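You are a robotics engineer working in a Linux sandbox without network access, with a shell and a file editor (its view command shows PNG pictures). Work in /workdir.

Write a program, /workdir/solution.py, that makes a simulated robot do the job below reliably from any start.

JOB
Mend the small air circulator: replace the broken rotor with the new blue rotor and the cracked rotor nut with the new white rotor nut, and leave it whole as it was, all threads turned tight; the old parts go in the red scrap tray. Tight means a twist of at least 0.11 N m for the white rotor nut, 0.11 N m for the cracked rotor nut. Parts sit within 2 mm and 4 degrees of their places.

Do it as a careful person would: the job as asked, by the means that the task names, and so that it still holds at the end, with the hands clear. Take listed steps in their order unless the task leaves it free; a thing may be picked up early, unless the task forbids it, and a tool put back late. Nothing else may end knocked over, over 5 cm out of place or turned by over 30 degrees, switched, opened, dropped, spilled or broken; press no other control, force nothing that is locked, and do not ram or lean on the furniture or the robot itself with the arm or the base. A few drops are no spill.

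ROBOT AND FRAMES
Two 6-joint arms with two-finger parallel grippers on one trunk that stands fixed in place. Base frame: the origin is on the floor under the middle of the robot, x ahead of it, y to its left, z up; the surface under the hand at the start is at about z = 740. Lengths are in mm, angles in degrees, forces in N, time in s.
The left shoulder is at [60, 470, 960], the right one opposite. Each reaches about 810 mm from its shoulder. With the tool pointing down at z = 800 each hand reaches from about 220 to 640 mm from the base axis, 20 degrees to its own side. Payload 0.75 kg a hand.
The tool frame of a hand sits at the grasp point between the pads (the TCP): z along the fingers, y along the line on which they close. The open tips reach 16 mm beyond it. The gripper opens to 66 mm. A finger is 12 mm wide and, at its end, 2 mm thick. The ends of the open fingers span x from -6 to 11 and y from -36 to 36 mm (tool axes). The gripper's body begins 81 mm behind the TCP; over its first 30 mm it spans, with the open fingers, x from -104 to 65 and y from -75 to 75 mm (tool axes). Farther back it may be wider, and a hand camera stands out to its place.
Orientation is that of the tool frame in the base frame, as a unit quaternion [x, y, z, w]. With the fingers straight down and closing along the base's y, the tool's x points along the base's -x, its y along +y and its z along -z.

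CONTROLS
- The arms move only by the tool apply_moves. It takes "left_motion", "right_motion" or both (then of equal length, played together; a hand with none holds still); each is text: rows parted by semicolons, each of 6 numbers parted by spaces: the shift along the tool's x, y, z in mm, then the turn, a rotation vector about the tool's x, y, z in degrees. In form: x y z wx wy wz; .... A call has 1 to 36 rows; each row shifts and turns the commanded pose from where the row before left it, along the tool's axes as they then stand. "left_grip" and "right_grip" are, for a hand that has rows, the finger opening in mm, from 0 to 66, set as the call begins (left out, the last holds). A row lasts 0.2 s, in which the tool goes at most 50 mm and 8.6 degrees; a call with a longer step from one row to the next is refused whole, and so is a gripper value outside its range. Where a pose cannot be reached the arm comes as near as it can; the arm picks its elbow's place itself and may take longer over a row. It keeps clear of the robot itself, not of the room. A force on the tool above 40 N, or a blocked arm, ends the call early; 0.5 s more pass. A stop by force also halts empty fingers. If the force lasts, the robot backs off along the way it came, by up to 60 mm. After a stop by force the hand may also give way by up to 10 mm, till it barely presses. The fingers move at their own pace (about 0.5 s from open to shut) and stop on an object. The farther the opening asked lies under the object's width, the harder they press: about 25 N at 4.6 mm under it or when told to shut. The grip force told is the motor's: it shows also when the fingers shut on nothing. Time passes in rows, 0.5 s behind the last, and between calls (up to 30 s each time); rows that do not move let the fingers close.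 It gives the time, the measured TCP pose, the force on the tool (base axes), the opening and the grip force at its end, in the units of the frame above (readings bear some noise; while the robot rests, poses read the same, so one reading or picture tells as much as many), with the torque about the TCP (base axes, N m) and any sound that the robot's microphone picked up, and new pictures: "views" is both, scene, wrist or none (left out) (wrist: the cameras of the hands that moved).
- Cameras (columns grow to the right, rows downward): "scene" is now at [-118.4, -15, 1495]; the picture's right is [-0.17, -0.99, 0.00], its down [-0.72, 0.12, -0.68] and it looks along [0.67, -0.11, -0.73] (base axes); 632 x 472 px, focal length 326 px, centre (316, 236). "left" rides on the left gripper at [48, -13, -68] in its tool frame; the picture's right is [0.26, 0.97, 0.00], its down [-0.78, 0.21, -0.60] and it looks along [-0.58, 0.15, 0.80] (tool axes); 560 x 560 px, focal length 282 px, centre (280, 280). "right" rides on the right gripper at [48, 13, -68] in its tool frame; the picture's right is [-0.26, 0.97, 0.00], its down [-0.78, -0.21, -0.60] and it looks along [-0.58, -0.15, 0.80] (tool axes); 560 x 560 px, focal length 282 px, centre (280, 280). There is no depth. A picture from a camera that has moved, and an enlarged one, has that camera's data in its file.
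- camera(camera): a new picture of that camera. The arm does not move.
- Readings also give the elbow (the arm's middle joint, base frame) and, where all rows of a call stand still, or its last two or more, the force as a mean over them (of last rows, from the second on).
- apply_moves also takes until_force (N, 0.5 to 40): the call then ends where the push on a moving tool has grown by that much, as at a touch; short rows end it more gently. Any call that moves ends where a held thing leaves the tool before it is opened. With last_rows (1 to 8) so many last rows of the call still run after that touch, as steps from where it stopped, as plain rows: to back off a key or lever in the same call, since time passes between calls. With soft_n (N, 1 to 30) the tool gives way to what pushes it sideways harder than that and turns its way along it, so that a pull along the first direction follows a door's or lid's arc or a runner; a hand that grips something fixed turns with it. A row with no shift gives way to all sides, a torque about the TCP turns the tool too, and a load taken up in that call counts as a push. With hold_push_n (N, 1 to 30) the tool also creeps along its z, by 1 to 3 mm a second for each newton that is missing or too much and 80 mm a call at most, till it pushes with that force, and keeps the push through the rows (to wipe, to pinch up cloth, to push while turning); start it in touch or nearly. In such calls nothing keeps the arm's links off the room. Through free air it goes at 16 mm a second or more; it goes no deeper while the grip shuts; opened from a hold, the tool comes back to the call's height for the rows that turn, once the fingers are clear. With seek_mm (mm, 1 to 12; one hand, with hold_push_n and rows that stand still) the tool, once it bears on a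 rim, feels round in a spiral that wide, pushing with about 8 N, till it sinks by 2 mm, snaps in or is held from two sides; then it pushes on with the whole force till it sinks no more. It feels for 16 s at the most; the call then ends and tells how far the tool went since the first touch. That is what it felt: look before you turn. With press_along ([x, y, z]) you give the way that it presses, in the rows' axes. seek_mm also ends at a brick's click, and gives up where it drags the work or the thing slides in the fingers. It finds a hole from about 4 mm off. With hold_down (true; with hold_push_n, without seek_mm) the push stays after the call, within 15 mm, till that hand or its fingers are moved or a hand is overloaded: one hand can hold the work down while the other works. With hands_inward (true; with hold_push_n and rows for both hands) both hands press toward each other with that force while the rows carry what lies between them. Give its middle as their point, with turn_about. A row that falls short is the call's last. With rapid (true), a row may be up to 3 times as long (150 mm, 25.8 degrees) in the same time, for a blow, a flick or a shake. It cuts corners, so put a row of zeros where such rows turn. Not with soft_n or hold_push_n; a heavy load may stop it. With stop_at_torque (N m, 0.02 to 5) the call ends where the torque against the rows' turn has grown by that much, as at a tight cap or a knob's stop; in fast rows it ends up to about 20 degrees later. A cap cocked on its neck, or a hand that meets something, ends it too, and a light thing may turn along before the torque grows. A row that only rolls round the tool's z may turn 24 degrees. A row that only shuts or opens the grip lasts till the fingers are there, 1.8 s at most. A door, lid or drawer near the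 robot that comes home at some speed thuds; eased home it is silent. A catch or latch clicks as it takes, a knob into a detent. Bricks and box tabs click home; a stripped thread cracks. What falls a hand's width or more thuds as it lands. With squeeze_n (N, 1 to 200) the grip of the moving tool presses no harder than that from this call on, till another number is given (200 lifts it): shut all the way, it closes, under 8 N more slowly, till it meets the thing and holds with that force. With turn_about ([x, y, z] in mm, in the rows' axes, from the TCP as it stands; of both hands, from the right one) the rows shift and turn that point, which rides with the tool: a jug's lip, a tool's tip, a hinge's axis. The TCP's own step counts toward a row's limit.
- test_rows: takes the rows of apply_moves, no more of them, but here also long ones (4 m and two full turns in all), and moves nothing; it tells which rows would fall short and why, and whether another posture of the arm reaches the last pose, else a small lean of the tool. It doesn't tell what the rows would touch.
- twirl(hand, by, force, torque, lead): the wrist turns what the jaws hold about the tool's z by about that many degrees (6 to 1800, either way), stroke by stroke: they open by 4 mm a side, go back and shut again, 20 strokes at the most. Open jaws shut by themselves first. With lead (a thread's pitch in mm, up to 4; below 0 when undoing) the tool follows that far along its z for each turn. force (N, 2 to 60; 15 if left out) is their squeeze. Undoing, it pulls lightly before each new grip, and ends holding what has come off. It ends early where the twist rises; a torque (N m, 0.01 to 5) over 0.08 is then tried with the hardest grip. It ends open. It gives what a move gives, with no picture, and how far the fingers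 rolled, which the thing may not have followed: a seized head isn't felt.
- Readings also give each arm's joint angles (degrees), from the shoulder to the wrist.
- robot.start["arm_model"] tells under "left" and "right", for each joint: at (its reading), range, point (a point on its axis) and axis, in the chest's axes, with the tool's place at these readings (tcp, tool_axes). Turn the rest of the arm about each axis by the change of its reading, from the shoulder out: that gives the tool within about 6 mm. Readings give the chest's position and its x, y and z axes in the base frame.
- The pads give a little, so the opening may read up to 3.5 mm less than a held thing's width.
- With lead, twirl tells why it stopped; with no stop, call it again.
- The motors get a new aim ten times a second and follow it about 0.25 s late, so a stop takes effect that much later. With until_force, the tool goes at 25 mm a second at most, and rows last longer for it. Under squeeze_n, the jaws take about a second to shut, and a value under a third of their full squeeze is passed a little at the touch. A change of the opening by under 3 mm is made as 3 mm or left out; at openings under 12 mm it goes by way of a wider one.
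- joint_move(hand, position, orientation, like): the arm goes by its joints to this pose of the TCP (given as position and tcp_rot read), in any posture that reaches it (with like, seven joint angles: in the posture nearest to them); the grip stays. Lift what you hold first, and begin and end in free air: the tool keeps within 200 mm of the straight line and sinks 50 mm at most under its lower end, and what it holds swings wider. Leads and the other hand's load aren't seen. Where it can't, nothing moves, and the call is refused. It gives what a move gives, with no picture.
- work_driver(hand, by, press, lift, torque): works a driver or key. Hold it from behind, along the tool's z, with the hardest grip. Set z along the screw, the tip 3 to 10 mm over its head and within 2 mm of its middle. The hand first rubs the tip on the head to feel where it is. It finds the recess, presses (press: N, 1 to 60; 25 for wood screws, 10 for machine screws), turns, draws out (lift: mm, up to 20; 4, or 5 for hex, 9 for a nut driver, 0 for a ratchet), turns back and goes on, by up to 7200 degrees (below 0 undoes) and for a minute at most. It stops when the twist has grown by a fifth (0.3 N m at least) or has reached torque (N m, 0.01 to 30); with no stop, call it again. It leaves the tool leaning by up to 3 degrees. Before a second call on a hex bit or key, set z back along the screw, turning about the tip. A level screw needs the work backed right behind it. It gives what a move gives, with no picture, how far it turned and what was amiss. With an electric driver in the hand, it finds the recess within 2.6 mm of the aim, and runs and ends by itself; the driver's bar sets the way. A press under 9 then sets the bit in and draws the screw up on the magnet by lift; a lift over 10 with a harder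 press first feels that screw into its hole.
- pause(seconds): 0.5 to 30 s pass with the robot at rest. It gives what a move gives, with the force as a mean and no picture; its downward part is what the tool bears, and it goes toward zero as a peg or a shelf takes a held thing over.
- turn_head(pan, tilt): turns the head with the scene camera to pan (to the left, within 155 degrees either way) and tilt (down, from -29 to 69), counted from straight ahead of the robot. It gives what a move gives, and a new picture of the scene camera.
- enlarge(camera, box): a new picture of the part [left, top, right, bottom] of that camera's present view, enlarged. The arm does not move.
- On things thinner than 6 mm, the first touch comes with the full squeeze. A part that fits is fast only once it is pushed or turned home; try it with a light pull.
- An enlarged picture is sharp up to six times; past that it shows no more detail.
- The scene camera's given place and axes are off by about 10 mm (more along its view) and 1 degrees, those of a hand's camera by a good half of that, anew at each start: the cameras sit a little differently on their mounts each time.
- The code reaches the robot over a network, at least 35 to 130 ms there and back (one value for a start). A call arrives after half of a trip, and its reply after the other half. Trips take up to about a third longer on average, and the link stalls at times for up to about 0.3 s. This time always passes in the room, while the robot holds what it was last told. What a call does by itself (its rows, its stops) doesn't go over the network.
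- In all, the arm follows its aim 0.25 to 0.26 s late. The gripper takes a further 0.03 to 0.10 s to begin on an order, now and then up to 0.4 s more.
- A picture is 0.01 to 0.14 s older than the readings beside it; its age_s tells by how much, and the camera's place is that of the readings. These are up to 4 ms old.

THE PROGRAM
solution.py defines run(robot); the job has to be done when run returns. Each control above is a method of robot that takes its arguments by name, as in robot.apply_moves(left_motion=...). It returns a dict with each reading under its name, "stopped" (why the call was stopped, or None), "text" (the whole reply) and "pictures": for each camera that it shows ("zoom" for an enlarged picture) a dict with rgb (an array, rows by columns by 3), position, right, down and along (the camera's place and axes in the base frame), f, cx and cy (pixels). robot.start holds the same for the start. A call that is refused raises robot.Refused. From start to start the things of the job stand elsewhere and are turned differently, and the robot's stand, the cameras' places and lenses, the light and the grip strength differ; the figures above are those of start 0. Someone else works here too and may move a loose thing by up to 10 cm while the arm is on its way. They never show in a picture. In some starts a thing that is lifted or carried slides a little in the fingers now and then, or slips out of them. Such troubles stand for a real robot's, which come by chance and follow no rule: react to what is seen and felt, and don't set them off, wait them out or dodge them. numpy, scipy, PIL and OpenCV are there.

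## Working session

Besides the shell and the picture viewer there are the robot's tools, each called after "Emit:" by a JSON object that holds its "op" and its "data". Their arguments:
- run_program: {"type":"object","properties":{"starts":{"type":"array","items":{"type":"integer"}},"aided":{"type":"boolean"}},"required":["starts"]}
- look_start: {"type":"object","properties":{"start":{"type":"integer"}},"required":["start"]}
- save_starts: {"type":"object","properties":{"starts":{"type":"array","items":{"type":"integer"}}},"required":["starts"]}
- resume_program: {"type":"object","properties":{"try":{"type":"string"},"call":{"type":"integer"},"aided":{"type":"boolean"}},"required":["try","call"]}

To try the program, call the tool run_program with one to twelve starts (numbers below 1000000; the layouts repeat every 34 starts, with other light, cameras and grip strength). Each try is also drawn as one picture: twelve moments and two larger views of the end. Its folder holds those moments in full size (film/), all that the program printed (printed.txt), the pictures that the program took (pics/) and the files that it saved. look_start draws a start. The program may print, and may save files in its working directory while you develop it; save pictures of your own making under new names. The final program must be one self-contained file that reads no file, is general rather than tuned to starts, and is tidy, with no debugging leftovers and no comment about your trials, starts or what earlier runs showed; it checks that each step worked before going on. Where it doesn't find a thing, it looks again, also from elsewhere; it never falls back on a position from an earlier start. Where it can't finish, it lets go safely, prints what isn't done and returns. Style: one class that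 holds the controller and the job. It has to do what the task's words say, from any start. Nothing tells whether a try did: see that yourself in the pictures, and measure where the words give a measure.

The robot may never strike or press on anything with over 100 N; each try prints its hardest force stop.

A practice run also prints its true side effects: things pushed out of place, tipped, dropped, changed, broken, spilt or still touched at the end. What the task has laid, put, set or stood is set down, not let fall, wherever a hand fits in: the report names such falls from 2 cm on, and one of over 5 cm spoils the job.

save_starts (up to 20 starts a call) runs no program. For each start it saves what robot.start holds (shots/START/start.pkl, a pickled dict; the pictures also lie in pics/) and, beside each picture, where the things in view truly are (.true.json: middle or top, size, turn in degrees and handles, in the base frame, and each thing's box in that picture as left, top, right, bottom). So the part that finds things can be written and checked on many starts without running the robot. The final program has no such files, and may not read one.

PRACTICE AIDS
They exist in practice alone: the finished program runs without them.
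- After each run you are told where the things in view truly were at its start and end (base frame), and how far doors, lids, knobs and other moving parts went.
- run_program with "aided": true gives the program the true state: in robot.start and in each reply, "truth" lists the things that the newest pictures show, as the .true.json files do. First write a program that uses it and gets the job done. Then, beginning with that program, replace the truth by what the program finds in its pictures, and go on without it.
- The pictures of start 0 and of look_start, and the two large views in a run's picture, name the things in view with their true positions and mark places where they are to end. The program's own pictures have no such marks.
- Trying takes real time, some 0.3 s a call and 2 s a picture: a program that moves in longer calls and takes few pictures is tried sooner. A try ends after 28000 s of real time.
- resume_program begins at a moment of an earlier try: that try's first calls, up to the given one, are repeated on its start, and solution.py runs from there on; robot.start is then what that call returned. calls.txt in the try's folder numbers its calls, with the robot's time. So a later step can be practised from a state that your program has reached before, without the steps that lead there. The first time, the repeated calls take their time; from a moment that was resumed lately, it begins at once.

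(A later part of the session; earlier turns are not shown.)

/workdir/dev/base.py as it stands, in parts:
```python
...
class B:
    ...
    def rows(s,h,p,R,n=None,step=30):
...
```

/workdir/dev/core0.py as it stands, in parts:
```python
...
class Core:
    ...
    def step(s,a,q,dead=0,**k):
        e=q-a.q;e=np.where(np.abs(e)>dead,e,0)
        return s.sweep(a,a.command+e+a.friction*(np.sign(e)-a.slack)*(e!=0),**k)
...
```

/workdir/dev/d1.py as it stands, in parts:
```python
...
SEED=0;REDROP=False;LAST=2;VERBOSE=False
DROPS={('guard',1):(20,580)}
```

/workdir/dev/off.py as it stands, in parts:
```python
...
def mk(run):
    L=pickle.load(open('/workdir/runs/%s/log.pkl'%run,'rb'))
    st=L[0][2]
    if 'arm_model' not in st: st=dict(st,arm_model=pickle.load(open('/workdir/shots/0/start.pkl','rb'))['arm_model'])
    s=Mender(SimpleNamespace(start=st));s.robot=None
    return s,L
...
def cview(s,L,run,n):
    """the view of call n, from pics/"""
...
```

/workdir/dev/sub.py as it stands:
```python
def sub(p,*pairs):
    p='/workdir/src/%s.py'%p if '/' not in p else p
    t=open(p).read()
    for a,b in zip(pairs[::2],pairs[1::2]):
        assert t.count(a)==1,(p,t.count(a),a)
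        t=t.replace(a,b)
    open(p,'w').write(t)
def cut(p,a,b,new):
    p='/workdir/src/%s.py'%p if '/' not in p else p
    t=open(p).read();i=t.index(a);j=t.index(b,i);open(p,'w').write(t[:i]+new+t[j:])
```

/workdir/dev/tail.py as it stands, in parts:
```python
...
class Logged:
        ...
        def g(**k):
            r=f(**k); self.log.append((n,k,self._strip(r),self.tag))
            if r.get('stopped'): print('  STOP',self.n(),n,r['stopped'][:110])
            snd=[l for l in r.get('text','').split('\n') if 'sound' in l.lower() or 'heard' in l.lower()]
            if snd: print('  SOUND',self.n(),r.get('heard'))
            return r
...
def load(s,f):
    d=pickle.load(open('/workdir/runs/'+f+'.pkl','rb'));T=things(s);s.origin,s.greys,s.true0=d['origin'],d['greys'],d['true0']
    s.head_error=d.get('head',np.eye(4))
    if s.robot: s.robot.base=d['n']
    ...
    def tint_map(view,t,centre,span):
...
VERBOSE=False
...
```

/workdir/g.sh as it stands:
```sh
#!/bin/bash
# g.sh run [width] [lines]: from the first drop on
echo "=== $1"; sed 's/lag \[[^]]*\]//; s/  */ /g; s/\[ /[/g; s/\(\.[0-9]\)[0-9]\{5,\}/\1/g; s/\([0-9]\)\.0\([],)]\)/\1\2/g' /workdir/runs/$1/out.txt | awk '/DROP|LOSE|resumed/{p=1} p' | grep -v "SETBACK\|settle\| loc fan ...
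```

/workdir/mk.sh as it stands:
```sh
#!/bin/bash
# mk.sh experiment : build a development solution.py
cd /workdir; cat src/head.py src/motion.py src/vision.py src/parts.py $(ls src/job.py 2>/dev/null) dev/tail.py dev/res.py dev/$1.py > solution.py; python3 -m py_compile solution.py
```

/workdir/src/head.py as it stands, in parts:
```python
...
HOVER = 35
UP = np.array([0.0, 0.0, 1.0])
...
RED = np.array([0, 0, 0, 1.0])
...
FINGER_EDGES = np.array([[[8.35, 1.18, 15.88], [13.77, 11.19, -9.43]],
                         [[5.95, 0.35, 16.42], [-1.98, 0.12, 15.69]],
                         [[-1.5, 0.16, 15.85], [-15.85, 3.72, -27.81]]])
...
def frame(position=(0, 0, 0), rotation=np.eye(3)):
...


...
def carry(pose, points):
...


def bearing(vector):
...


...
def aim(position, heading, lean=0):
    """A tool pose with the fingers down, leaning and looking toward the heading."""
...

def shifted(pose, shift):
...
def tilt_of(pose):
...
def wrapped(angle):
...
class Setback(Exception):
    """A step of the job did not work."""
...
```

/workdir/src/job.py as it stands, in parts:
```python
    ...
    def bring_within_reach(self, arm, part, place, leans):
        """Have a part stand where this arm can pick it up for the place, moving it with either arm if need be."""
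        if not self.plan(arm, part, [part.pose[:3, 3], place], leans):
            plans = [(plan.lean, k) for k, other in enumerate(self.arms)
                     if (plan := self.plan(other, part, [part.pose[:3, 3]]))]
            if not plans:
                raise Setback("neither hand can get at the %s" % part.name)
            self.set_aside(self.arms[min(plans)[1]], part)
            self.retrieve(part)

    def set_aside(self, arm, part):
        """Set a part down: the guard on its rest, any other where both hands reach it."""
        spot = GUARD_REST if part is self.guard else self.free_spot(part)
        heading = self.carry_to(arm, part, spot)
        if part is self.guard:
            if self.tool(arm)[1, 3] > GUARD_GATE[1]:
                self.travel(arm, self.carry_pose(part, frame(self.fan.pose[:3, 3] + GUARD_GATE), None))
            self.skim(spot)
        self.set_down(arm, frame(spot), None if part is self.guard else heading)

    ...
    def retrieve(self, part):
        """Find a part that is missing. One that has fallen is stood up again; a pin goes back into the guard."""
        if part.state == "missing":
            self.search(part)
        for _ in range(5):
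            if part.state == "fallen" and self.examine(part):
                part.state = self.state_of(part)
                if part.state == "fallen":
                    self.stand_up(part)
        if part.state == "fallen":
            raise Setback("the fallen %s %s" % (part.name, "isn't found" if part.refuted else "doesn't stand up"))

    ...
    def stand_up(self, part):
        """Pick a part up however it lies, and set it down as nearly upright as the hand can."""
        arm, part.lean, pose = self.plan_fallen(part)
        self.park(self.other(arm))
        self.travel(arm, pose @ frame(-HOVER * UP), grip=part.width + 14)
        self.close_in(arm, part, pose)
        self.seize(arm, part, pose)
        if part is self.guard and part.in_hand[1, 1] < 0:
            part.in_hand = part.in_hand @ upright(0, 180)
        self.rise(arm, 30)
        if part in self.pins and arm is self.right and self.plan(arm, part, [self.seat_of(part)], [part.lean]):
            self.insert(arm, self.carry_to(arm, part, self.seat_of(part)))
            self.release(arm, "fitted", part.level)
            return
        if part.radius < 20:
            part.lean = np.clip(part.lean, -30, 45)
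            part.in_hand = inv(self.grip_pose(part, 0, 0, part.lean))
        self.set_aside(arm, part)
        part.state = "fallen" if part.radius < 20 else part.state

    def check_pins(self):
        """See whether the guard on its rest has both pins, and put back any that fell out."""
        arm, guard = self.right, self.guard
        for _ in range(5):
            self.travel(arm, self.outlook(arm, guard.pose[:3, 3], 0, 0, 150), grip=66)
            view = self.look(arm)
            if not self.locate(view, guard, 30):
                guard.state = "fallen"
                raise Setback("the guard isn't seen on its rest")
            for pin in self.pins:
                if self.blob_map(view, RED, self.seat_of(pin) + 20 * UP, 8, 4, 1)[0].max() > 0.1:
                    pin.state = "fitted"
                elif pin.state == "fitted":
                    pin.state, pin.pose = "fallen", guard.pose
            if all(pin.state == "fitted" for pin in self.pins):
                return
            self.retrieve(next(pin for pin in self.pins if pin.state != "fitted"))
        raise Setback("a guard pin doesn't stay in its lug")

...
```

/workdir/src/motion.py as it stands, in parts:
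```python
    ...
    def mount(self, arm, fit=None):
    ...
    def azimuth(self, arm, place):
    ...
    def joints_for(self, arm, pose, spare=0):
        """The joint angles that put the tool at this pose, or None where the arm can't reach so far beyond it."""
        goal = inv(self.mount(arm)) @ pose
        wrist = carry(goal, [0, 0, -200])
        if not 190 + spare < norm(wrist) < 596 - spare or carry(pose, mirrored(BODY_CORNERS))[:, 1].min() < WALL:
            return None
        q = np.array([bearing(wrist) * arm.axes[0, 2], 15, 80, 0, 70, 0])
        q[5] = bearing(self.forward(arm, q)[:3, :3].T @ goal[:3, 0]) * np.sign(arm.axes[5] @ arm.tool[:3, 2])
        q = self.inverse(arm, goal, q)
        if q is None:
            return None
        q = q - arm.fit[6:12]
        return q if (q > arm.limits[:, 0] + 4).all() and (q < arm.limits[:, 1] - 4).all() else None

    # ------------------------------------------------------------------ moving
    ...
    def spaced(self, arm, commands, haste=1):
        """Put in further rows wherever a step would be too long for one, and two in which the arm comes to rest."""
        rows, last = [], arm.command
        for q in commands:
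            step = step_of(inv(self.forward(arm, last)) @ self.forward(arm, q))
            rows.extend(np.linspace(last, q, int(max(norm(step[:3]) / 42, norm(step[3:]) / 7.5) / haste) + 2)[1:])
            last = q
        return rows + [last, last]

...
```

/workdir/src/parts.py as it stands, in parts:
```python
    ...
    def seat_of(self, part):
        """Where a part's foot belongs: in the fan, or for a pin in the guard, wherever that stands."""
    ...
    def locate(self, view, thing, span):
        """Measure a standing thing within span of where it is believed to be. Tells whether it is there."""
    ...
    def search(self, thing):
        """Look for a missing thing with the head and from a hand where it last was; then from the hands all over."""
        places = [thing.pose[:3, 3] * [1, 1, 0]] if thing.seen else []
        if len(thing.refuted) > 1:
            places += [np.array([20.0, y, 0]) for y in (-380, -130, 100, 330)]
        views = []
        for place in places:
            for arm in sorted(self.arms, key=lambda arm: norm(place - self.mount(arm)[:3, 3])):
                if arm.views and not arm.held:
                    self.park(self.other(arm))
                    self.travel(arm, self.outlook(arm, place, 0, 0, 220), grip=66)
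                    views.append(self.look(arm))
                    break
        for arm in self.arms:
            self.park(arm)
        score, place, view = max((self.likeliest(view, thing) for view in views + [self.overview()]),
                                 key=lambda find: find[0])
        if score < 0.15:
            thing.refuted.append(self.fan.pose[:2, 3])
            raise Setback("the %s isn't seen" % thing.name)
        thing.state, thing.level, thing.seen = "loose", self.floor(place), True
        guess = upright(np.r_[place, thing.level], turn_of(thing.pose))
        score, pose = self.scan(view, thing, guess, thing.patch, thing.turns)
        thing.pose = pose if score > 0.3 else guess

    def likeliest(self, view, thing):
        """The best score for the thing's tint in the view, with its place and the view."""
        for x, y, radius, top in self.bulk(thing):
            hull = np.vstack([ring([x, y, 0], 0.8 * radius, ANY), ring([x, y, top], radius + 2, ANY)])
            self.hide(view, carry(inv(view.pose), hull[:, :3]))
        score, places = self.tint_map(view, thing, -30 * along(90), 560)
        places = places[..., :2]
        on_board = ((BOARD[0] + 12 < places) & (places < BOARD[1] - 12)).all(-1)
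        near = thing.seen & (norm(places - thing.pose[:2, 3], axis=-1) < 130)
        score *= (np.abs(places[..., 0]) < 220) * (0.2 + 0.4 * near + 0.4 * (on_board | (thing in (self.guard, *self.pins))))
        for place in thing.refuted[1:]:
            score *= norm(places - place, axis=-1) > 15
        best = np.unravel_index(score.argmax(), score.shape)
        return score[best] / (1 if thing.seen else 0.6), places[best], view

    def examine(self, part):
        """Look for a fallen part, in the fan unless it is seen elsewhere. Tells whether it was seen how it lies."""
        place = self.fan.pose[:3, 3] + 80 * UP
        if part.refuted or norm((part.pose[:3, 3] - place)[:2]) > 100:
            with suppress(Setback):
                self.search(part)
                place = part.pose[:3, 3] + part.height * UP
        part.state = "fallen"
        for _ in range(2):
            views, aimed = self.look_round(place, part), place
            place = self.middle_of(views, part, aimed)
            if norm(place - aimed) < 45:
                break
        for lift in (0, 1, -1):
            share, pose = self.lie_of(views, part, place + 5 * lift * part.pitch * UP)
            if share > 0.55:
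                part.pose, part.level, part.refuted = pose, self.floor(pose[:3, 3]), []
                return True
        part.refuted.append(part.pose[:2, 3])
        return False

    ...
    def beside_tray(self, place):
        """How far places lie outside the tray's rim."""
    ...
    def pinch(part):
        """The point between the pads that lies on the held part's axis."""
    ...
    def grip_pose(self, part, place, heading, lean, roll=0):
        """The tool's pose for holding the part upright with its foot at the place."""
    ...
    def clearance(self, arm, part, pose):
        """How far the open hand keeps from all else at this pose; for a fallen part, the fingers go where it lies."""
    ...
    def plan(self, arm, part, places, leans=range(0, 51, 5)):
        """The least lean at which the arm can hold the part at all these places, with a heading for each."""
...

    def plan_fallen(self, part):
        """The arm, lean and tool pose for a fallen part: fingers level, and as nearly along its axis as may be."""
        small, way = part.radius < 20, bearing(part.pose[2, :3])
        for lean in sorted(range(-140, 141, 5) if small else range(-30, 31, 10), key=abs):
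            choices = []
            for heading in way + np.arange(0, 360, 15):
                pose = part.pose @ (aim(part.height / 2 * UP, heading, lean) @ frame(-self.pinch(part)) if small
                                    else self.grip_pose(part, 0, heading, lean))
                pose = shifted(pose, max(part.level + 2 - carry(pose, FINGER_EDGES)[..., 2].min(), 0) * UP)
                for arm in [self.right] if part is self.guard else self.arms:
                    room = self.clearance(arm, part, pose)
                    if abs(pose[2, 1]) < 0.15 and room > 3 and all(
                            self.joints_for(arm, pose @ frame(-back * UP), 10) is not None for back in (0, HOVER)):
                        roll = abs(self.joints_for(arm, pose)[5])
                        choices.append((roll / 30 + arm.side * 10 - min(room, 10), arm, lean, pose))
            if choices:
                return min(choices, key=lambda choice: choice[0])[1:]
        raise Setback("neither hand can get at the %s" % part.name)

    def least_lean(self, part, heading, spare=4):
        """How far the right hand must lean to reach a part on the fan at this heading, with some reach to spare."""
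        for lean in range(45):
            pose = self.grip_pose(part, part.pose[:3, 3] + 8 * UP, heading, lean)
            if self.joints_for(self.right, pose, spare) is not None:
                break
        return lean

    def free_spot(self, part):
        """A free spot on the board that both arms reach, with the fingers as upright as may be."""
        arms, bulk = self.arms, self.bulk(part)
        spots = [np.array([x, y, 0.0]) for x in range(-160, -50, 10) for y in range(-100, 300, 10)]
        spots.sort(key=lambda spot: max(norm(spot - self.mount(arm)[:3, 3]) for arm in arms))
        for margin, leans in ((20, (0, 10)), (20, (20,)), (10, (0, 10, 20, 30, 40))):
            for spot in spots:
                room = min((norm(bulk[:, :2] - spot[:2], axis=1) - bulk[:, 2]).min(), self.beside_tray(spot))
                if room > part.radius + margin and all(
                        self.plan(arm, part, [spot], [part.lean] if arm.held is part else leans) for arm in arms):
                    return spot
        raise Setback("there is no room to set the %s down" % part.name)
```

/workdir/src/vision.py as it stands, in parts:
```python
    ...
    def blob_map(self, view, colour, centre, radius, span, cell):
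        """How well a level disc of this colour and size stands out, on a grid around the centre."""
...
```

```bash
cd /workdir && python3 - <<'E'
exec(open('/workdir/dev/sub.py').read())
sub('motion','''        return q if (q > arm.limits[:, 0] + 4).all() and (q < arm.limits[:, 1] - 4).all() else None
''','''        wrist_bent = q[4] > 4 + spare
        return q if wrist_bent and (q > arm.limits[:, 0] + 4).all() and (q < arm.limits[:, 1] - 4).all() else None
''','''            rows.extend(np.linspace(last, q, int(max(norm(step[:3]) / 42, norm(step[3:]) / 7.5) / haste) + 2)[1:])
''','''            length = max(norm(step[:3]) / 42, norm(step[3:]) / 7.5, np.abs(q - last).max() / 7.5)
            rows.extend(np.linspace(last, q, int(length / haste) + 2)[1:])
''')
sub('parts','''        for place in thing.refuted[1:]:
''','''        for place in thing.refuted[1:] + [self.seat_of(pin)[:2] for pin in self.pins if pin.state == "fitted"]:
''')
cut('parts','    def plan_fallen(','    def least_lean(','''    def taker(self, part):
        """The arm that brings a part to its place."""
        return self.left if part in (self.old_nut, self.old_rotor) else self.right

    def plan_fallen(self, part):
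        """The arm, lean and tool pose for a fallen part: fingers level, and as nearly along its axis as may be."""
        small, choices = part.radius < 20, []
        for lean in range(-180, 180, 5) if small else range(-30, 31, 10):
            for heading in bearing(part.pose[2, :3]) + np.arange(0, 360, 15):
                pose = part.pose @ (aim(part.height / 2 * UP, heading, lean) @ frame(-self.pinch(part)) if small
                                    else self.grip_pose(part, 0, heading, lean))
                pose = shifted(pose, max(part.level + 2 - carry(pose, FINGER_EDGES)[..., 2].min(), 0) * UP)
                for arm in self.arms if abs(pose[2, 1]) < 0.15 else ():
                    away = abs(wrapped(bearing(pose[:3, 1]) - 90 - self.azimuth(arm, pose[:3, 3])))
                    to_tray = small and arm is self.left is self.taker(part)
                    cost = (180 - tilt_of(pose) if to_tray else abs(lean)) + 60 * (arm is not self.taker(part))
                    choices.append((cost + away / 15, arm, lean, pose))
        for _, arm, lean, pose in sorted(choices, key=lambda choice: choice[0]):
            if (arm is self.right or part is not self.guard) and self.clearance(arm, part, pose) > 4 and all(
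                    self.joints_for(arm, pose @ frame(-back * UP), 10) is not None for back in (0, HOVER)):
                return arm, lean, pose
        raise Setback("neither hand can get at the %s" % part.name)

''')
t=open('/workdir/src/parts.py').read()
t=t[:t.index('    def free_spot(')]+'''    def free_spot(self, arm, part):
        """A free spot on the board that this arm and the part's taker reach, with the fingers as upright as may be."""
        arms, bulk = (arm, self.taker(part)), self.bulk(part)
        spots = [np.array([x, y, 0.0]) for x in range(-160, 60, 10) for y in range(-250, 300, 10)]
        spots.sort(key=lambda spot: max(abs(norm(spot - self.mount(arm)[:3, 3]) - 520) for arm in arms))
        for margin, leans in ((60 if arm is arms[1] else 20, (0, 10)), (20, (0, 20)), (10, (0, 10, 20, 30, 40))):
            for spot in spots:
                room = min((norm(bulk[:, :2] - spot[:2], axis=1) - bulk[:, 2]).min(), self.beside_tray(spot))
                if room > part.radius + margin and all(
                        self.plan(arm, part, [spot], [part.lean] if arm.held is part else leans) for arm in arms):
                    return spot
        raise Setback("there is no room to set the %s down" % part.name)
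'''
open('/workdir/src/parts.py','w').write(t)
sub('job','self.free_spot(part)','self.free_spot(arm, part)',
'''            if part.state == "fallen" and self.examine(part):
''','''            if part.state == "fallen" and len(part.refuted) < 7 and self.examine(part):
''','''            return
        if part.radius < 20:
            part.lean = np.clip(part.lean, -30, 45)
            part.in_hand = inv(self.grip_pose(part, 0, 0, part.lean))
        self.set_aside(arm, part)
        part.state = "fallen" if part.radius < 20 else part.state
''','''        elif part.radius > 20:
            self.set_aside(arm, part)
        elif arm is self.left is self.taker(part):
            part.lean, part.in_hand = 0, inv(self.grip_pose(part, 0, 0, 0))
        else:
            part.lean = np.clip(part.lean - np.copysign(80, part.lean) * (part in self.pins), -30, 45)
            part.in_hand = inv(self.grip_pose(self.new_nut, 0, 0, part.lean))
            self.set_aside(arm, part)
            part.state = "fallen"
''','''"""Pick a part up however it lies, and set it down as nearly upright as the hand can."""''',
'''"""Pick a part up however it lies. Unless it can go to its place so, set it down to be had more easily."""''',
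'''            if not self.locate(view, guard, 30):
                guard.state = "fallen"
                raise Setback("the guard isn't seen on its rest")
            for pin in self.pins:
                if self.blob_map(view, RED, self.seat_of(pin) + 20 * UP, 8, 4, 1)[0].max() > 0.1:
                    pin.state = "fitted"
                elif pin.state == "fitted":
                    pin.state, pin.pose = "fallen", guard.pose
''','''            for span in (20, 4):
                if not self.locate(view, guard, 30):
                    guard.state = "fallen"
                    raise Setback("the guard isn't seen on its rest")
                for pin in self.pins:
                    if self.blob_map(view, RED, self.seat_of(pin) + 20 * UP, 8, span, 1)[0].max() > 0.1:
                        pin.state = "fitted"
                    elif pin.state == "fitted":
                        pin.state, pin.pose = "fallen", guard.pose
''','''        if not self.plan(arm, part, [part.pose[:3, 3], place], leans):
''','''        if arm.held is not part and not self.plan(arm, part, [part.pose[:3, 3], place], leans):
''')
E
./g.sh 088_start1 150 42 | grep -v "lower\|shut\|SOUND"; cat > dev/t_x.py <<'E'
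exec(open('/workdir/dev/off.py').read())
run='088_start30';s,L=mk(run);load(s,run+'/s0_r2_01');s.right.held=None;p=s.pins[0];p.state='fallen';p.pose=frame([-160,169,0])
for n in range(380,392):
    if L[n][2].get('pictures'):
        v=cview(s,L,run,n);sc,pl=s.tint_map(v,p,np.r_[-161,167,0.],24);print(n,v.camera,'%.2f'%sc.max(),s.likeliest(v,p)[:2],'%.2f'%s.tint_map(v,p,np.r_[-161,167,0.],24)[0].max())
E
python3 dev/t_x.py
```

```text
=== 088_start1
 DROP 125 guard [-3.8 -6.5 135.6] y-0.1 t1.8
 LOSE guard [-3.3 -18.2 137. ] y-0.0 t1.3
While taking off the guard: the guard slipped out of the fingers.
 150 examine guard s0.76 mid [-5.6 -6.6 121. ] t0 T [([-5, -6, 121], 0)]
 planfallen right rel 0 tool tilt 0 q [48. 38. 64. -4. 78. -2.] room 103
 165 hold guard h57 s0.78 o0 d [0.4 -0.1 0.6] [-1. -0.1 0.1] [-19.5 -420. 19.7] y-0.8 t0.7 T [-20, -420, 19] y0 t1
 173 loc guard h139 s0.67 o1 [-19.5 -420.3 -9.5] y8.2 t0.2 T [-19, -421, -9] y0 t0
 183 examine guard pin s0.12 mid [6.6 -5.7 74.4] t110 T [([-19, -329, 3], 0), ([-18, -512, 3], 0)]
 search guard pin [-28. -322. -9.] y0.0 t0.0 T [-19, -329, -9] y5 t0 [-18, -512, -9] y-9 t0
 198 examine guard pin s0.90 mid [-19.7 -328.6 3.9] t2 T [([-19, -329, 3], 0), ([-18, -512, 3], 0)]
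 planfallen right rel 0 tool tilt 2 q [13. 24. 122. -8. 34. 4.] room 43
 210 hold guard pin h25 s1.00 o1 d [-1. -0.1 0. ] [-0.3 0.5 1.3] [-31.1 -330.3 22.4] y-91.3 t1.0 T [-31, -330, 23] y-80 t2
 211 loc guard h62 s0.60 o0 [-20.3 -420.4 -8.7] y0.2 t0.0 T [-20, -421, -9] y0 t0
 242 land guard pin n31 z0 12 at [2.3 -1.4 0.6 -0. ] end [0.6 -0.4 -9.6 -0. ] F1
 249 loc guard h149 s0.93 o0 [-20.2 -420. -9.3] y-0.0 t0.2 T [-20, -421, -9] y0 t0
real time 418 cpu 27
383 right -0.00 (np.float64(0.00014047897339454734), array([   2., -310.])) -0.00
386 scene 0.24 (np.float64(0.24771871011887753), array([-162.,  166.])) 0.24
389 right -0.00 (np.float64(2.804955259697926e-05), array([ 132., -186.])) -0.00
```

```bash
cd /workdir && python3 - <<'E'
exec(open('/workdir/dev/sub.py').read())
sub('parts','''            places += [np.array([20.0, y, 0]) for y in (-380, -130, 100, 330)]
''','''            places += [np.array([x, y, 0.0]) for y in (-380, -130, 100, 330) for x in (-110, 30)]
''','''        if score < 0.15:
''','''        if score < (0.07 if thing.state == "fallen" else 0.15):
''','''        if part.refuted or norm((part.pose[:3, 3] - place)[:2]) > 100:
''','''        if len(part.refuted) != (0 if norm((part.pose[:3, 3] - place)[:2]) < 100 else 2):
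''','''"""Look for a fallen part, in the fan unless it is seen elsewhere. Tells whether it was seen how it lies."""''',
'''"""Look for a fallen part, in the fan or round it. Tells whether it was seen how it lies."""''')
cut('/workdir/dev/d1.py','SEED=0;','DROPS={(','SEED=0;REDROP=False;LAST=99;VERBOSE=False\n')
sub('/workdir/dev/d1.py',"DROPS={('guard',1):(20,580)}","DROPS={('cracked rotor nut',1):(20,500),('broken rotor',1):(20,650),('blue rotor',1):(10,500),('white rotor nut',1):(10,450),('guard',2):(10,650)}")
E
./mk.sh d1
```

```text
(no output)
```

Emit:
{"op": "run_program", "data": {"starts": [0,1,2,3,4,5,7,205,210,30], "aided": true}}

```text
start 0: the program ran to its end; ended at 1586 s after 766 calls; force stops 0; side effects: none; picture: runs/089_start0/film.png
truly, at the start (base frame, mm): blue rotor middle [520.0, -61.0, 763.0], turned -90.0 degrees; front guard middle [470.0, -235.0, 864.0], turned -90.0 degrees; white rotor nut middle [326.0, -233.0, 758.0], turned 18.0 degrees; guard pin middle [470.0, -143.0, 854.0], turned -90.0 degrees; guard pin middle [470.0, -327.0, 854.0], turned -90.0 degrees; broken rotor middle [463.0, -238.0, 835.0], turned -90.0 degrees; cracked rotor nut middle [470.0, -235.0, 858.0], turned -90.0 degrees; red scrap tray top [450.0, 119.0, 753.0], turned -90.0 degrees; small fan body middle [470.0, -235.0, 804.0], turned -90.0 degrees; red scrap tray middle [450.0, 119.0, 760.0], turned -90.0 degrees; fan parts board middle [450.0, -170.0, 750.0], turned -90.0 degrees
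truly, at the end (base frame, mm): blue rotor middle [470.0, -239.0, 835.0], turned -99.0 degrees; front guard middle [450.0, -654.0, 761.0], turned -90.0 degrees; white rotor nut middle [416.0, -213.0, 820.0], turned 38.0 degrees; guard pin middle [450.0, -562.0, 752.0], turned -63.0 degrees; guard pin middle [450.0, -746.0, 752.0], turned -88.0 degrees; broken rotor middle [471.0, 111.0, 767.0], turned -40.0 degrees; cracked rotor nut middle [371.0, 114.0, 762.0], turned 10.0 degrees; red scrap tray top [450.0, 119.0, 753.0], turned -90.0 degrees; small fan body middle [470.0, -235.0, 804.0], turned -90.0 degrees; fan parts board middle [450.0, -170.0, 750.0], turned -90.0 degrees; small air circulator leaflet middle [754.0, -249.0, 873.0], turned -91.0 degrees; red scrap tray middle [450.0, 119.0, 760.0], turned -90.0 degrees

start 1: the program ran to its end; ended at 864 s after 443 calls; force stops 0; side effects: none; picture: runs/089_start1/film.png
truly, at the start (base frame, mm): blue rotor middle [470.0, 89.0, 763.0], turned -90.0 degrees; front guard middle [420.0, -85.0, 864.0], turned -90.0 degrees; white rotor nut middle [379.0, -235.0, 758.0], turned -95.0 degrees; guard pin middle [420.0, 7.0, 854.0], turned -90.0 degrees; guard pin middle [420.0, -177.0, 854.0], turned -90.0 degrees; broken rotor middle [413.0, -88.0, 835.0], turned -90.0 degrees; cracked rotor nut middle [420.0, -85.0, 858.0], turned -90.0 degrees; red scrap tray top [400.0, 269.0, 753.0], turned -90.0 degrees; fan parts board middle [400.0, -20.0, 750.0], turned -90.0 degrees; small fan body middle [420.0, -85.0, 804.0], turned -90.0 degrees; red scrap tray middle [400.0, 269.0, 760.0], turned -90.0 degrees; small air circulator leaflet middle [699.0, -115.0, 873.0], turned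 -93.0 degrees
truly, at the end (base frame, mm): blue rotor middle [470.0, 89.0, 763.0], turned -90.0 degrees; front guard middle [400.0, -504.0, 761.0], turned -90.0 degrees; white rotor nut middle [379.0, -235.0, 758.0], turned -95.0 degrees; guard pin middle [399.0, -413.0, 752.0], turned -80.0 degrees; guard pin middle [400.0, -597.0, 752.0], turned -100.0 degrees; broken rotor middle [413.0, -88.0, 835.0], turned -86.0 degrees; cracked rotor nut middle [388.0, -126.0, 815.0], turned 173.0 degrees; red scrap tray top [400.0, 269.0, 753.0], turned -90.0 degrees; small fan body middle [420.0, -85.0, 804.0], turned -90.0 degrees; fan parts board middle [400.0, -20.0, 750.0], turned -90.0 degrees; small air circulator leaflet middle [699.0, -115.0, 873.0], turned -93.0 degrees; red scrap tray middle [400.0, 269.0, 760.0], turned -90.0 degrees

start 2: the program ran to its end; ended at 1462 s after 735 calls; force stops 0; side effects: none; picture: runs/089_start2/film.png
truly, at the start (base frame, mm): blue rotor middle [520.0, -11.0, 763.0], turned -90.0 degrees; front guard middle [470.0, -185.0, 864.0], turned -90.0 degrees; white rotor nut middle [290.0, -371.0, 758.0], turned 149.0 degrees; guard pin middle [470.0, -93.0, 854.0], turned -90.0 degrees; guard pin middle [470.0, -277.0, 854.0], turned -90.0 degrees; broken rotor middle [463.0, -188.0, 835.0], turned -90.0 degrees; cracked rotor nut middle [470.0, -185.0, 858.0], turned -90.0 degrees; red scrap tray top [450.0, 169.0, 753.0], turned -90.0 degrees; red scrap tray middle [450.0, 169.0, 760.0], turned -90.0 degrees; small fan body middle [470.0, -185.0, 804.0], turned -90.0 degrees; fan parts board middle [450.0, -120.0, 750.0], turned -90.0 degrees; small air circulator leaflet middle [743.0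, -48.0, 873.0], turned -94.0 degrees
truly, at the end (base frame, mm): blue rotor middle [468.0, -187.0, 835.0], turned -131.0 degrees; front guard middle [449.0, -605.0, 761.0], turned -90.0 degrees; white rotor nut middle [392.0, -187.0, 761.0], turned 51.0 degrees; guard pin middle [451.0, -513.0, 752.0], turned -90.0 degrees; guard pin middle [449.0, -697.0, 753.0], turned -88.0 degrees; broken rotor middle [475.0, 156.0, 767.0], turned -35.0 degrees; cracked rotor nut middle [371.0, 165.0, 762.0], turned 12.0 degrees; red scrap tray top [450.0, 169.0, 753.0], turned -90.0 degrees; small fan body middle [470.0, -185.0, 804.0], turned -90.0 degrees; fan parts board middle [450.0, -120.0, 750.0], turned -90.0 degrees; small air circulator leaflet middle [743.0, -48.0, 873.0], turned -94.0 degrees; red scrap tray middle [450.0, 169.0, 760.0], turned -90.0 degrees

start 3: the program ran to its end; ended at 1364 s after 824 calls; force stops 0; side effects: none; picture: runs/089_start3/film.png
truly, at the start (base frame, mm): blue rotor middle [470.0, -11.0, 763.0], turned -90.0 degrees; front guard middle [420.0, -185.0, 864.0], turned -90.0 degrees; white rotor nut middle [393.0, -373.0, 758.0], turned -152.0 degrees; guard pin middle [420.0, -93.0, 854.0], turned -90.0 degrees; guard pin middle [420.0, -277.0, 854.0], turned -90.0 degrees; broken rotor middle [413.0, -188.0, 835.0], turned -90.0 degrees; cracked rotor nut middle [420.0, -185.0, 858.0], turned -90.0 degrees; red scrap tray top [400.0, 169.0, 753.0], turned -90.0 degrees; red scrap tray middle [400.0, 169.0, 760.0], turned -90.0 degrees; fan parts board middle [400.0, -120.0, 750.0], turned -90.0 degrees; small fan body middle [420.0, -185.0, 804.0], turned -90.0 degrees
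truly, at the end (base frame, mm): blue rotor middle [419.0, -190.0, 835.0], turned -103.0 degrees; front guard middle [419.0, -186.0, 864.0], turned -91.0 degrees; guard pin middle [420.0, -94.0, 854.0], turned -72.0 degrees; guard pin middle [418.0, -278.0, 854.0], turned -123.0 degrees; broken rotor middle [428.0, 160.0, 767.0], turned -39.0 degrees; cracked rotor nut middle [325.0, 168.0, 762.0], turned 21.0 degrees; red scrap tray top [400.0, 169.0, 753.0], turned -90.0 degrees; red scrap tray middle [400.0, 169.0, 760.0], turned -90.0 degrees; small fan body middle [419.0, -186.0, 804.0], turned -91.0 degrees

start 4: the program ran to its end; ended at 1566 s after 757 calls; force stops 0; side effects: none; picture: runs/089_start4/film.png
truly, at the start (base frame, mm): blue rotor middle [570.0, -61.0, 763.0], turned -90.0 degrees; front guard middle [520.0, -235.0, 864.0], turned -90.0 degrees; white rotor nut middle [428.0, -437.0, 758.0], turned -89.0 degrees; guard pin middle [520.0, -327.0, 854.0], turned -90.0 degrees; broken rotor middle [513.0, -238.0, 835.0], turned -90.0 degrees; cracked rotor nut middle [520.0, -235.0, 858.0], turned -90.0 degrees; red scrap tray top [500.0, 119.0, 753.0], turned -90.0 degrees; red scrap tray middle [500.0, 119.0, 760.0], turned -90.0 degrees; small fan body middle [520.0, -235.0, 804.0], turned -90.0 degrees; fan parts board middle [500.0, -170.0, 750.0], turned -90.0 degrees
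truly, at the end (base frame, mm): blue rotor middle [520.0, -238.0, 835.0], turned -95.0 degrees; front guard middle [501.0, -656.0, 761.0], turned -90.0 degrees; white rotor nut middle [486.0, -260.0, 815.0], turned -123.0 degrees; guard pin middle [501.0, -563.0, 752.0], turned -79.0 degrees; broken rotor middle [520.0, 111.0, 767.0], turned -40.0 degrees; cracked rotor nut middle [422.0, 117.0, 762.0], turned 22.0 degrees; red scrap tray top [500.0, 119.0, 753.0], turned -90.0 degrees; small fan body middle [520.0, -235.0, 804.0], turned -90.0 degrees; fan parts board middle [500.0, -170.0, 750.0], turned -90.0 degrees; small air circulator leaflet middle [807.0, -190.0, 873.0], turned -86.0 degrees; red scrap tray middle [500.0, 119.0, 760.0], turned -90.0 degrees

start 5: the program ran to its end; ended at 1771 s after 898 calls; force stops 0; side effects: none; picture: runs/089_start5/film.png
truly, at the start (base frame, mm): blue rotor middle [520.0, 39.0, 763.0], turned -90.0 degrees; front guard middle [470.0, -135.0, 864.0], turned -90.0 degrees; white rotor nut middle [303.0, -200.0, 758.0], turned 144.0 degrees; guard pin middle [470.0, -43.0, 854.0], turned -90.0 degrees; guard pin middle [470.0, -227.0, 854.0], turned -90.0 degrees; broken rotor middle [463.0, -138.0, 835.0], turned -90.0 degrees; cracked rotor nut middle [470.0, -135.0, 858.0], turned -90.0 degrees; red scrap tray top [450.0, 219.0, 753.0], turned -90.0 degrees; small fan body middle [470.0, -135.0, 804.0], turned -90.0 degrees; red scrap tray middle [450.0, 219.0, 760.0], turned -90.0 degrees; fan parts board middle [450.0, -70.0, 750.0], turned -90.0 degrees
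truly, at the end (base frame, mm): blue rotor middle [468.0, -137.0, 835.0], turned -131.0 degrees; front guard middle [452.0, -555.0, 761.0], turned -90.0 degrees; white rotor nut middle [396.0, -163.0, 858.0], turned 122.0 degrees; guard pin middle [452.0, -463.0, 752.0], turned -92.0 degrees; guard pin middle [451.0, -647.0, 752.0], turned -90.0 degrees; broken rotor middle [476.0, 207.0, 767.0], turned -37.0 degrees; cracked rotor nut middle [375.0, 217.0, 762.0], turned -14.0 degrees; red scrap tray top [450.0, 219.0, 753.0], turned -90.0 degrees; red scrap tray middle [450.0, 219.0, 760.0], turned -90.0 degrees; small air circulator leaflet middle [751.0, -91.0, 873.0], turned -91.0 degrees; fan parts board middle [450.0, -70.0, 750.0], turned -90.0 degrees; small fan body middle [470.0, -135.0, 804.0], turned -90.0 degrees

start 7: the program ran to its end; ended at 1435 s after 719 calls; force stops 0; side effects: sf body was pushed out of place; sf rotor worn was dropped, not set down; picture: runs/089_start7/film.png
truly, at the start (base frame, mm): blue rotor middle [520.0, 139.0, 763.0], turned -90.0 degrees; front guard middle [470.0, -35.0, 864.0], turned -90.0 degrees; white rotor nut middle [310.0, -227.0, 758.0], turned 81.0 degrees; guard pin middle [470.0, 57.0, 854.0], turned -90.0 degrees; guard pin middle [470.0, -127.0, 854.0], turned -90.0 degrees; broken rotor middle [463.0, -38.0, 835.0], turned -90.0 degrees; cracked rotor nut middle [470.0, -35.0, 858.0], turned -90.0 degrees; red scrap tray top [450.0, 319.0, 753.0], turned -90.0 degrees; small fan body middle [470.0, -35.0, 804.0], turned -90.0 degrees; fan parts board middle [450.0, 30.0, 750.0], turned -90.0 degrees; red scrap tray middle [450.0, 319.0, 760.0], turned -90.0 degrees
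truly, at the end (base frame, mm): blue rotor middle [309.0, 28.0, 801.0], turned -58.0 degrees; front guard middle [449.0, -453.0, 761.0], turned -90.0 degrees; white rotor nut middle [310.0, -227.0, 758.0], turned 81.0 degrees; guard pin middle [450.0, -362.0, 753.0], turned -80.0 degrees; guard pin middle [448.0, -546.0, 752.0], turned -101.0 degrees; broken rotor middle [466.0, 296.0, 767.0], turned -73.0 degrees; cracked rotor nut middle [376.0, 314.0, 762.0], turned -165.0 degrees; red scrap tray top [450.0, 319.0, 753.0], turned -90.0 degrees; small fan body middle [413.0, -60.0, 804.0], turned -29.0 degrees; fan parts board middle [450.0, 30.0, 750.0], turned -90.0 degrees; red scrap tray middle [450.0, 319.0, 760.0], turned -90.0 degrees; small air circulator leaflet middle [767.0, -82.0, 873.0], turned -81.0 degrees

start 205: the program ran to its end; ended at 890 s after 443 calls; force stops 0; side effects: none; picture: runs/089_start205/film.png
truly, at the start (base frame, mm): blue rotor middle [470.0, 89.0, 763.0], turned -90.0 degrees; front guard middle [420.0, -85.0, 864.0], turned -90.0 degrees; white rotor nut middle [379.0, -235.0, 758.0], turned -95.0 degrees; guard pin middle [420.0, 7.0, 854.0], turned -90.0 degrees; guard pin middle [420.0, -177.0, 854.0], turned -90.0 degrees; broken rotor middle [413.0, -88.0, 835.0], turned -90.0 degrees; cracked rotor nut middle [420.0, -85.0, 858.0], turned -90.0 degrees; red scrap tray top [400.0, 269.0, 753.0], turned -90.0 degrees; fan parts board middle [400.0, -20.0, 750.0], turned -90.0 degrees; small fan body middle [420.0, -85.0, 804.0], turned -90.0 degrees; red scrap tray middle [400.0, 269.0, 760.0], turned -90.0 degrees; small air circulator leaflet middle [699.0, -115.0, 873.0], turned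 -93.0 degrees
truly, at the end (base frame, mm): blue rotor middle [470.0, 89.0, 763.0], turned -90.0 degrees; front guard middle [401.0, -505.0, 761.0], turned -90.0 degrees; white rotor nut middle [379.0, -235.0, 758.0], turned -95.0 degrees; guard pin middle [402.0, -414.0, 753.0], turned -101.0 degrees; guard pin middle [399.0, -597.0, 752.0], turned -102.0 degrees; broken rotor middle [413.0, -89.0, 835.0], turned -88.0 degrees; cracked rotor nut middle [388.0, -132.0, 816.0], turned -151.0 degrees; red scrap tray top [400.0, 269.0, 753.0], turned -90.0 degrees; small fan body middle [420.0, -85.0, 804.0], turned -90.0 degrees; fan parts board middle [400.0, -20.0, 750.0], turned -90.0 degrees; small air circulator leaflet middle [699.0, -115.0, 873.0], turned -93.0 degrees; red scrap tray middle [400.0, 269.0, 760.0], turned -90.0 degrees

start 210: the program ran to its end; ended at 1447 s after 845 calls; force stops 0; side effects: none; picture: runs/089_start210/film.png
truly, at the start (base frame, mm): blue rotor middle [470.0, 89.0, 763.0], turned -90.0 degrees; front guard middle [420.0, -85.0, 864.0], turned -90.0 degrees; white rotor nut middle [457.0, -262.0, 758.0], turned -146.0 degrees; guard pin middle [420.0, 7.0, 854.0], turned -90.0 degrees; guard pin middle [420.0, -177.0, 854.0], turned -90.0 degrees; broken rotor middle [413.0, -88.0, 835.0], turned -90.0 degrees; cracked rotor nut middle [420.0, -85.0, 858.0], turned -90.0 degrees; red scrap tray top [400.0, 269.0, 753.0], turned -90.0 degrees; small fan body middle [420.0, -85.0, 804.0], turned -90.0 degrees; fan parts board middle [400.0, -20.0, 750.0], turned -90.0 degrees; red scrap tray middle [400.0, 269.0, 760.0], turned -90.0 degrees; small air circulator leaflet middle [730.0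, -83.0, 873.0], turned -86.0 degrees
truly, at the end (base frame, mm): blue rotor middle [416.0, -88.0, 835.0], turned -155.0 degrees; front guard middle [419.0, -87.0, 864.0], turned -91.0 degrees; white rotor nut middle [419.0, -87.0, 858.0], turned 14.0 degrees; guard pin middle [420.0, 5.0, 854.0], turned -82.0 degrees; guard pin middle [418.0, -179.0, 854.0], turned -99.0 degrees; broken rotor middle [419.0, 265.0, 767.0], turned -94.0 degrees; cracked rotor nut middle [324.0, 265.0, 762.0], turned 44.0 degrees; red scrap tray top [400.0, 269.0, 753.0], turned -90.0 degrees; red scrap tray middle [400.0, 269.0, 760.0], turned -90.0 degrees

start 30: the program ran to its end; ended at 992 s after 516 calls; force stops 0; side effects: none; picture: runs/089_start30/film.png
truly, at the start (base frame, mm): blue rotor middle [568.0, -2.0, 763.0], turned -4.0 degrees; front guard middle [570.0, -185.0, 864.0], turned -90.0 degrees; white rotor nut middle [586.0, -320.0, 758.0], turned 122.0 degrees; guard pin middle [570.0, -277.0, 854.0], turned -90.0 degrees; broken rotor middle [563.0, -188.0, 835.0], turned -90.0 degrees; cracked rotor nut middle [570.0, -185.0, 858.0], turned -90.0 degrees; red scrap tray top [550.0, 169.0, 753.0], turned -90.0 degrees; small fan body middle [570.0, -185.0, 804.0], turned -90.0 degrees; fan parts board middle [550.0, -120.0, 750.0], turned -90.0 degrees; red scrap tray middle [550.0, 169.0, 760.0], turned -90.0 degrees
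truly, at the end (base frame, mm): blue rotor middle [566.0, -1.0, 763.0], turned -4.0 degrees; front guard middle [550.0, -605.0, 761.0], turned -90.0 degrees; white rotor nut middle [586.0, -320.0, 758.0], turned 122.0 degrees; guard pin middle [550.0, -513.0, 753.0], turned -83.0 degrees; broken rotor middle [572.0, 159.0, 767.0], turned -48.0 degrees; cracked rotor nut middle [467.0, 165.0, 762.0], turned 45.0 degrees; red scrap tray top [550.0, 169.0, 753.0], turned -90.0 degrees; red scrap tray middle [550.0, 169.0, 760.0], turned -90.0 degrees; fan parts board middle [550.0, -120.0, 750.0], turned -90.0 degrees; small fan body middle [568.0, -185.0, 804.0], turned -91.0 degrees; small air circulator leaflet middle [851.0, -75.0, 873.0], turned -90.0 degrees
```

```bash
cd /workdir && cat > h.sh <<'E'
#!/bin/bash
# h.sh run [width] [lines]: drops and what came of them
./g.sh $1 ${2:-130} 9999 | grep "===\|DROP\|examine\|planfallen\|^While\|GAVE\|Error" | grep -v "slipped out" | sed 's/^While[^:]*:/ !/; s/ rotor nut/ nut/; s/ q \[.*\]//; s/\(DROP.*\]\) y.*/\1/' | uniq -c | sed 's/^ *1 //; s/^ *//' | head -${3:-30}
E
chmod +x h.sh; for n in 0 1 2 3 4 5 7 210 30; do ./h.sh 089_start$n 110 17; done
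```

```text
=== 089_start0
DROP 232 cracked nut [-160. 228.7 87.2]
259 examine cracked nut s0.76 mid [-160.1 229. 9.2] t9 T [([-160, 229, 9], 0)]
DROP 352 blue rotor [-1.3 -1.7 128. ]
370 examine blue rotor s0.92 mid [-0.2 -0.3 85.7] t0 T [([-1, -4, 86], 0)]
planfallen right rel 0 tool tilt 0 room 67
DROP 444 white nut [-60.1 0.7 142.6]
471 examine white nut s0.49 mid [-53.4 21.4 71.8] t73 T [([-54, 22, 71], 73)]
497 examine white nut s0.27 mid [-204.1 232.8 1.7] t90 T [([-54, 22, 71], 73)]
518 examine white nut s0.43 mid [-52.3 18.9 72.5] t10 T [([-54, 22, 71], 73)]
576 examine white nut s0.28 mid [-204.4 237.3 2. ] t90 T [([-54, 22, 71], 73)]
632 examine white nut s0.28 mid [-204.1 237.5 1.7] t90 T [([-54, 22, 71], 73)]
! the fallen white nut isn't found.
683 examine white nut s0.27 mid [-199.4 220. -5.6] t92 T [([-54, 22, 71], 73)]
735 examine white nut s0.29 mid [-203.9 84.8 2.2] t89 T [([-54, 22, 71], 73)]
6  ! the fallen white nut isn't found.
GAVE UP
=== 089_start1
DROP 252 cracked nut [-5. -6.8 135. ]
280 examine cracked nut s0.53 mid [-31.3 -41.2 66.1] t131 T [([-32, -41, 66], 133)]
305 examine cracked nut s0.49 mid [-31.3 -41.1 66.4] t131 T [([-32, -41, 66], 133)]
356 examine cracked nut s0.53 mid [-31.2 -40.8 66.2] t131 T [([-32, -41, 66], 133)]
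407 examine cracked nut s0.38 mid [-31.5 -42.1 66.8] t48 T [([-32, -41, 66], 133)]
7  ! the fallen cracked nut isn't found.
GAVE UP
=== 089_start2
DROP 244 cracked nut [-159.8 180.1 141.2]
269 examine cracked nut s0.63 mid [-160. 180.2 9.5] t5 T [([-160, 180, 9], 0)]
DROP 307 broken rotor [-158.7 180.5 65.6]
334 examine broken rotor s0.84 mid [-158.6 179.9 13.8] t0 T [([-164, 174, 14], 0)]
DROP 373 blue rotor [-147. 179.4 135. ]
400 examine blue rotor s1.00 mid [-148.5 181.5 13.6] t0 T [([-149, 178, 14], 0)]
DROP 461 white nut [-87.7 -90.4 147.3]
488 examine white nut s0.33 mid [175.9 -15.7 28.1] t16 T [([-78, -2, 12], 129)]
503 examine white nut s0.26 mid [-199. 118.3 -7.8] t94 T [([-78, -2, 12], 129)]
523 examine white nut s0.30 mid [176.1 -7.9 3.8] t107 T [([-78, -2, 12], 129)]
574 examine white nut s0.26 mid [-199. 121. -5.4] t96 T [([-78, -2, 12], 129)]
615 examine white nut s0.27 mid [-204.1 55.7 4.9] t92 T [([-78, -2, 12], 129)]
! the fallen white nut isn't found.
663 examine white nut s0.26 mid [-198.9 139.1 -6.9] t89 T [([-78, -2, 12], 129)]
704 examine white nut s0.27 mid [-204.4 82.7 3.3] t90 T [([-78, -2, 12], 129)]
6  ! the fallen white nut isn't found.
=== 089_start3
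DROP 241 cracked nut [-149.9 169.4 141.9]
264 examine cracked nut s0.61 mid [-150.6 169.4 9.3] t10 T [([-150, 168, 9], 0)]
DROP 359 blue rotor [46.4 173.5 30.5]
391 examine blue rotor s0.70 mid [47. 173. 13.5] t0 T [([46, 169, 14], 0)]
DROP 486 white nut [0.5 0.2 106. ]
DROP 648 guard [-5. -36.8 140.8]
673 examine guard s0.77 mid [-5.7 -61.8 115. ] t20 T [([-6, -62, 114], 20)]
planfallen right rel 0 tool tilt 20 room 74
707 examine guard s0.75 mid [-18.3 -422.7 12.2] t0 T [([-18, -422, 12], 0)]
=== 089_start4
DROP 250 cracked nut [-160.2 227.6 103.7]
277 examine cracked nut s0.59 mid [-159.1 227.5 9.1] t14 T [([-160, 228, 9], 0)]
DROP 362 blue rotor [-161.3 131.4 46.8]
389 examine blue rotor s1.00 mid [-162.3 130.7 13.4] t0 T [([-161, 127, 14], 0)]
DROP 448 white nut [-7.2 -14.3 148. ]
475 examine white nut s0.37 mid [0.6 -87.1 98.4] t42 T [([-34, -25, 66], 110)]
503 examine white nut s0.28 mid [-203.4 146.8 4.3] t89 T [([-34, -25, 66], 110)]
523 examine white nut s0.40 mid [2.6 -88.1 97. ] t96 T [([-34, -25, 66], 110)]
580 examine white nut s0.31 mid [-220.7 190.3 24.6] t86 T [([-34, -25, 66], 110)]
622 examine white nut s0.28 mid [-204. 188.5 3.9] t91 T [([-34, -25, 66], 110)]
! the fallen white nut isn't found.
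671 examine white nut s0.29 mid [-204.3 136.5 4.7] t91 T [([-34, -25, 66], 110)]
726 examine white nut s0.27 mid [-198.9 230.5 -5.6] t91 T [([-34, -25, 66], 110)]
6  ! the fallen white nut isn't found.
GAVE UP
=== 089_start5
DROP 265 cracked nut [-159.1 129.7 87. ]
292 examine cracked nut s0.58 mid [-158.2 130.8 9.3] t17 T [([-159, 130, 9], 0)]
planfallen left rel 15 tool tilt 2 room 11
DROP 370 blue rotor [-158.4 128.5 47.9]
397 examine blue rotor s1.00 mid [-158.3 129.1 13.8] t0 T [([-159, 126, 14], 0)]
DROP 459 white nut [-75.3 -29. 144.6]
486 examine white nut s0.34 mid [0.9 92.9 91. ] t75 T [([-74, -28, 109], 0)]
502 examine white nut s0.28 mid [156.4 408.9 -1.1] t90 T [([-74, -28, 109], 0)]
523 examine white nut s0.39 mid [4. 89.9 97.7] t119 T [([-74, -28, 109], 0)]
572 examine white nut s0.27 mid [156.8 333.1 0.9] t93 T [([-74, -28, 109], 0)]
620 examine white nut s0.29 mid [153.6 212.9 6.2] t91 T [([-74, -28, 109], 0)]
! the fallen white nut isn't found.
6  ! the left arm can't reach a place it needs.
GAVE UP
=== 089_start7
DROP 278 cracked nut [-158.9 31.6 112.4]
305 examine cracked nut s0.64 mid [-157.3 33.4 9.9] t10 T [([-158, 33, 9], 0)]
DROP 346 broken rotor [8.1 337.1 138.9]
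373 examine broken rotor s0.84 mid [1.7 334.4 18.5] t1 T [([-4, 331, 18], 0)]
DROP 387 blue rotor [-29.6 136.9 133.5]
414 examine blue rotor s0.97 mid [-20.2 128.5 14.8] t0 T [([-19, 126, 14], 0)]
451 examine blue rotor s0.18 mid [-137.3 70.2 54.4] t53 T [([-161, 63, 52], 58)]
468 examine blue rotor s0.22 mid [-139.9 75.7 55.2] t57 T [([-161, 63, 52], 58)]
497 examine blue rotor s0.21 mid [-101.1 20.7 33.7] t18 T [([-161, 63, 52], 58)]
543 examine blue rotor s0.23 mid [-141.2 74.5 53.7] t57 T [([-161, 63, 52], 58)]
588 examine blue rotor s0.22 mid [-134.2 69.3 53.1] t53 T [([-161, 63, 52], 58)]
! the fallen blue rotor isn't found.
644 examine blue rotor s0.22 mid [-146. 70.7 71.4] t55 T [([-161, 63, 52], 58)]
689 examine blue rotor s0.22 mid [-140.7 66.3 55. ] t54 T [([-161, 63, 52], 58)]
6  ! the fallen blue rotor isn't found.
GAVE UP
=== 089_start210
DROP 258 cracked nut [-160.1 80.2 85.9]
284 examine cracked nut s0.67 mid [-159.6 80.5 9.5] t8 T [([-160, 80, 9], 0)]
DROP 330 broken rotor [9.4 349.2 4.9]
DROP 348 blue rotor [45.7 178.6 19.5]
379 examine blue rotor s1.00 mid [43.2 180.4 14.2] t0 T [([44, 178, 14], 0)]
DROP 460 white nut [31.8 -149.3 143.4]
483 examine white nut s0.57 mid [34.5 -149.3 9.3] t6 T [([34, -149, 9], 0)]
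DROP 677 guard [-12.4 -264.3 30.5]
700 examine guard s0.77 mid [-11.4 -264.5 21.2] t0 T [([-12, -264, 21], 0)]
planfallen right rel 0 tool tilt 0 room 77
731 examine guard s0.74 mid [-21.3 -420. 11.3] t0 T [([-22, -420, 12], 0)]
=== 089_start30
DROP 263 cracked nut [-159.7 179.9 68.1]
294 examine cracked nut s0.67 mid [-153.6 184. 7.5] t5 T [([-155, 184, 9], 0)]
DROP 332 broken rotor [-148.7 169.9 145.8]
360 examine broken rotor s0.84 mid [-152.7 175.4 13.7] t0 T [([-158, 169, 14], 0)]
DROP 401 blue rotor [-5.8 182.8 122.7]
7  ! the left arm can't reach a place it needs.
GAVE UP
```

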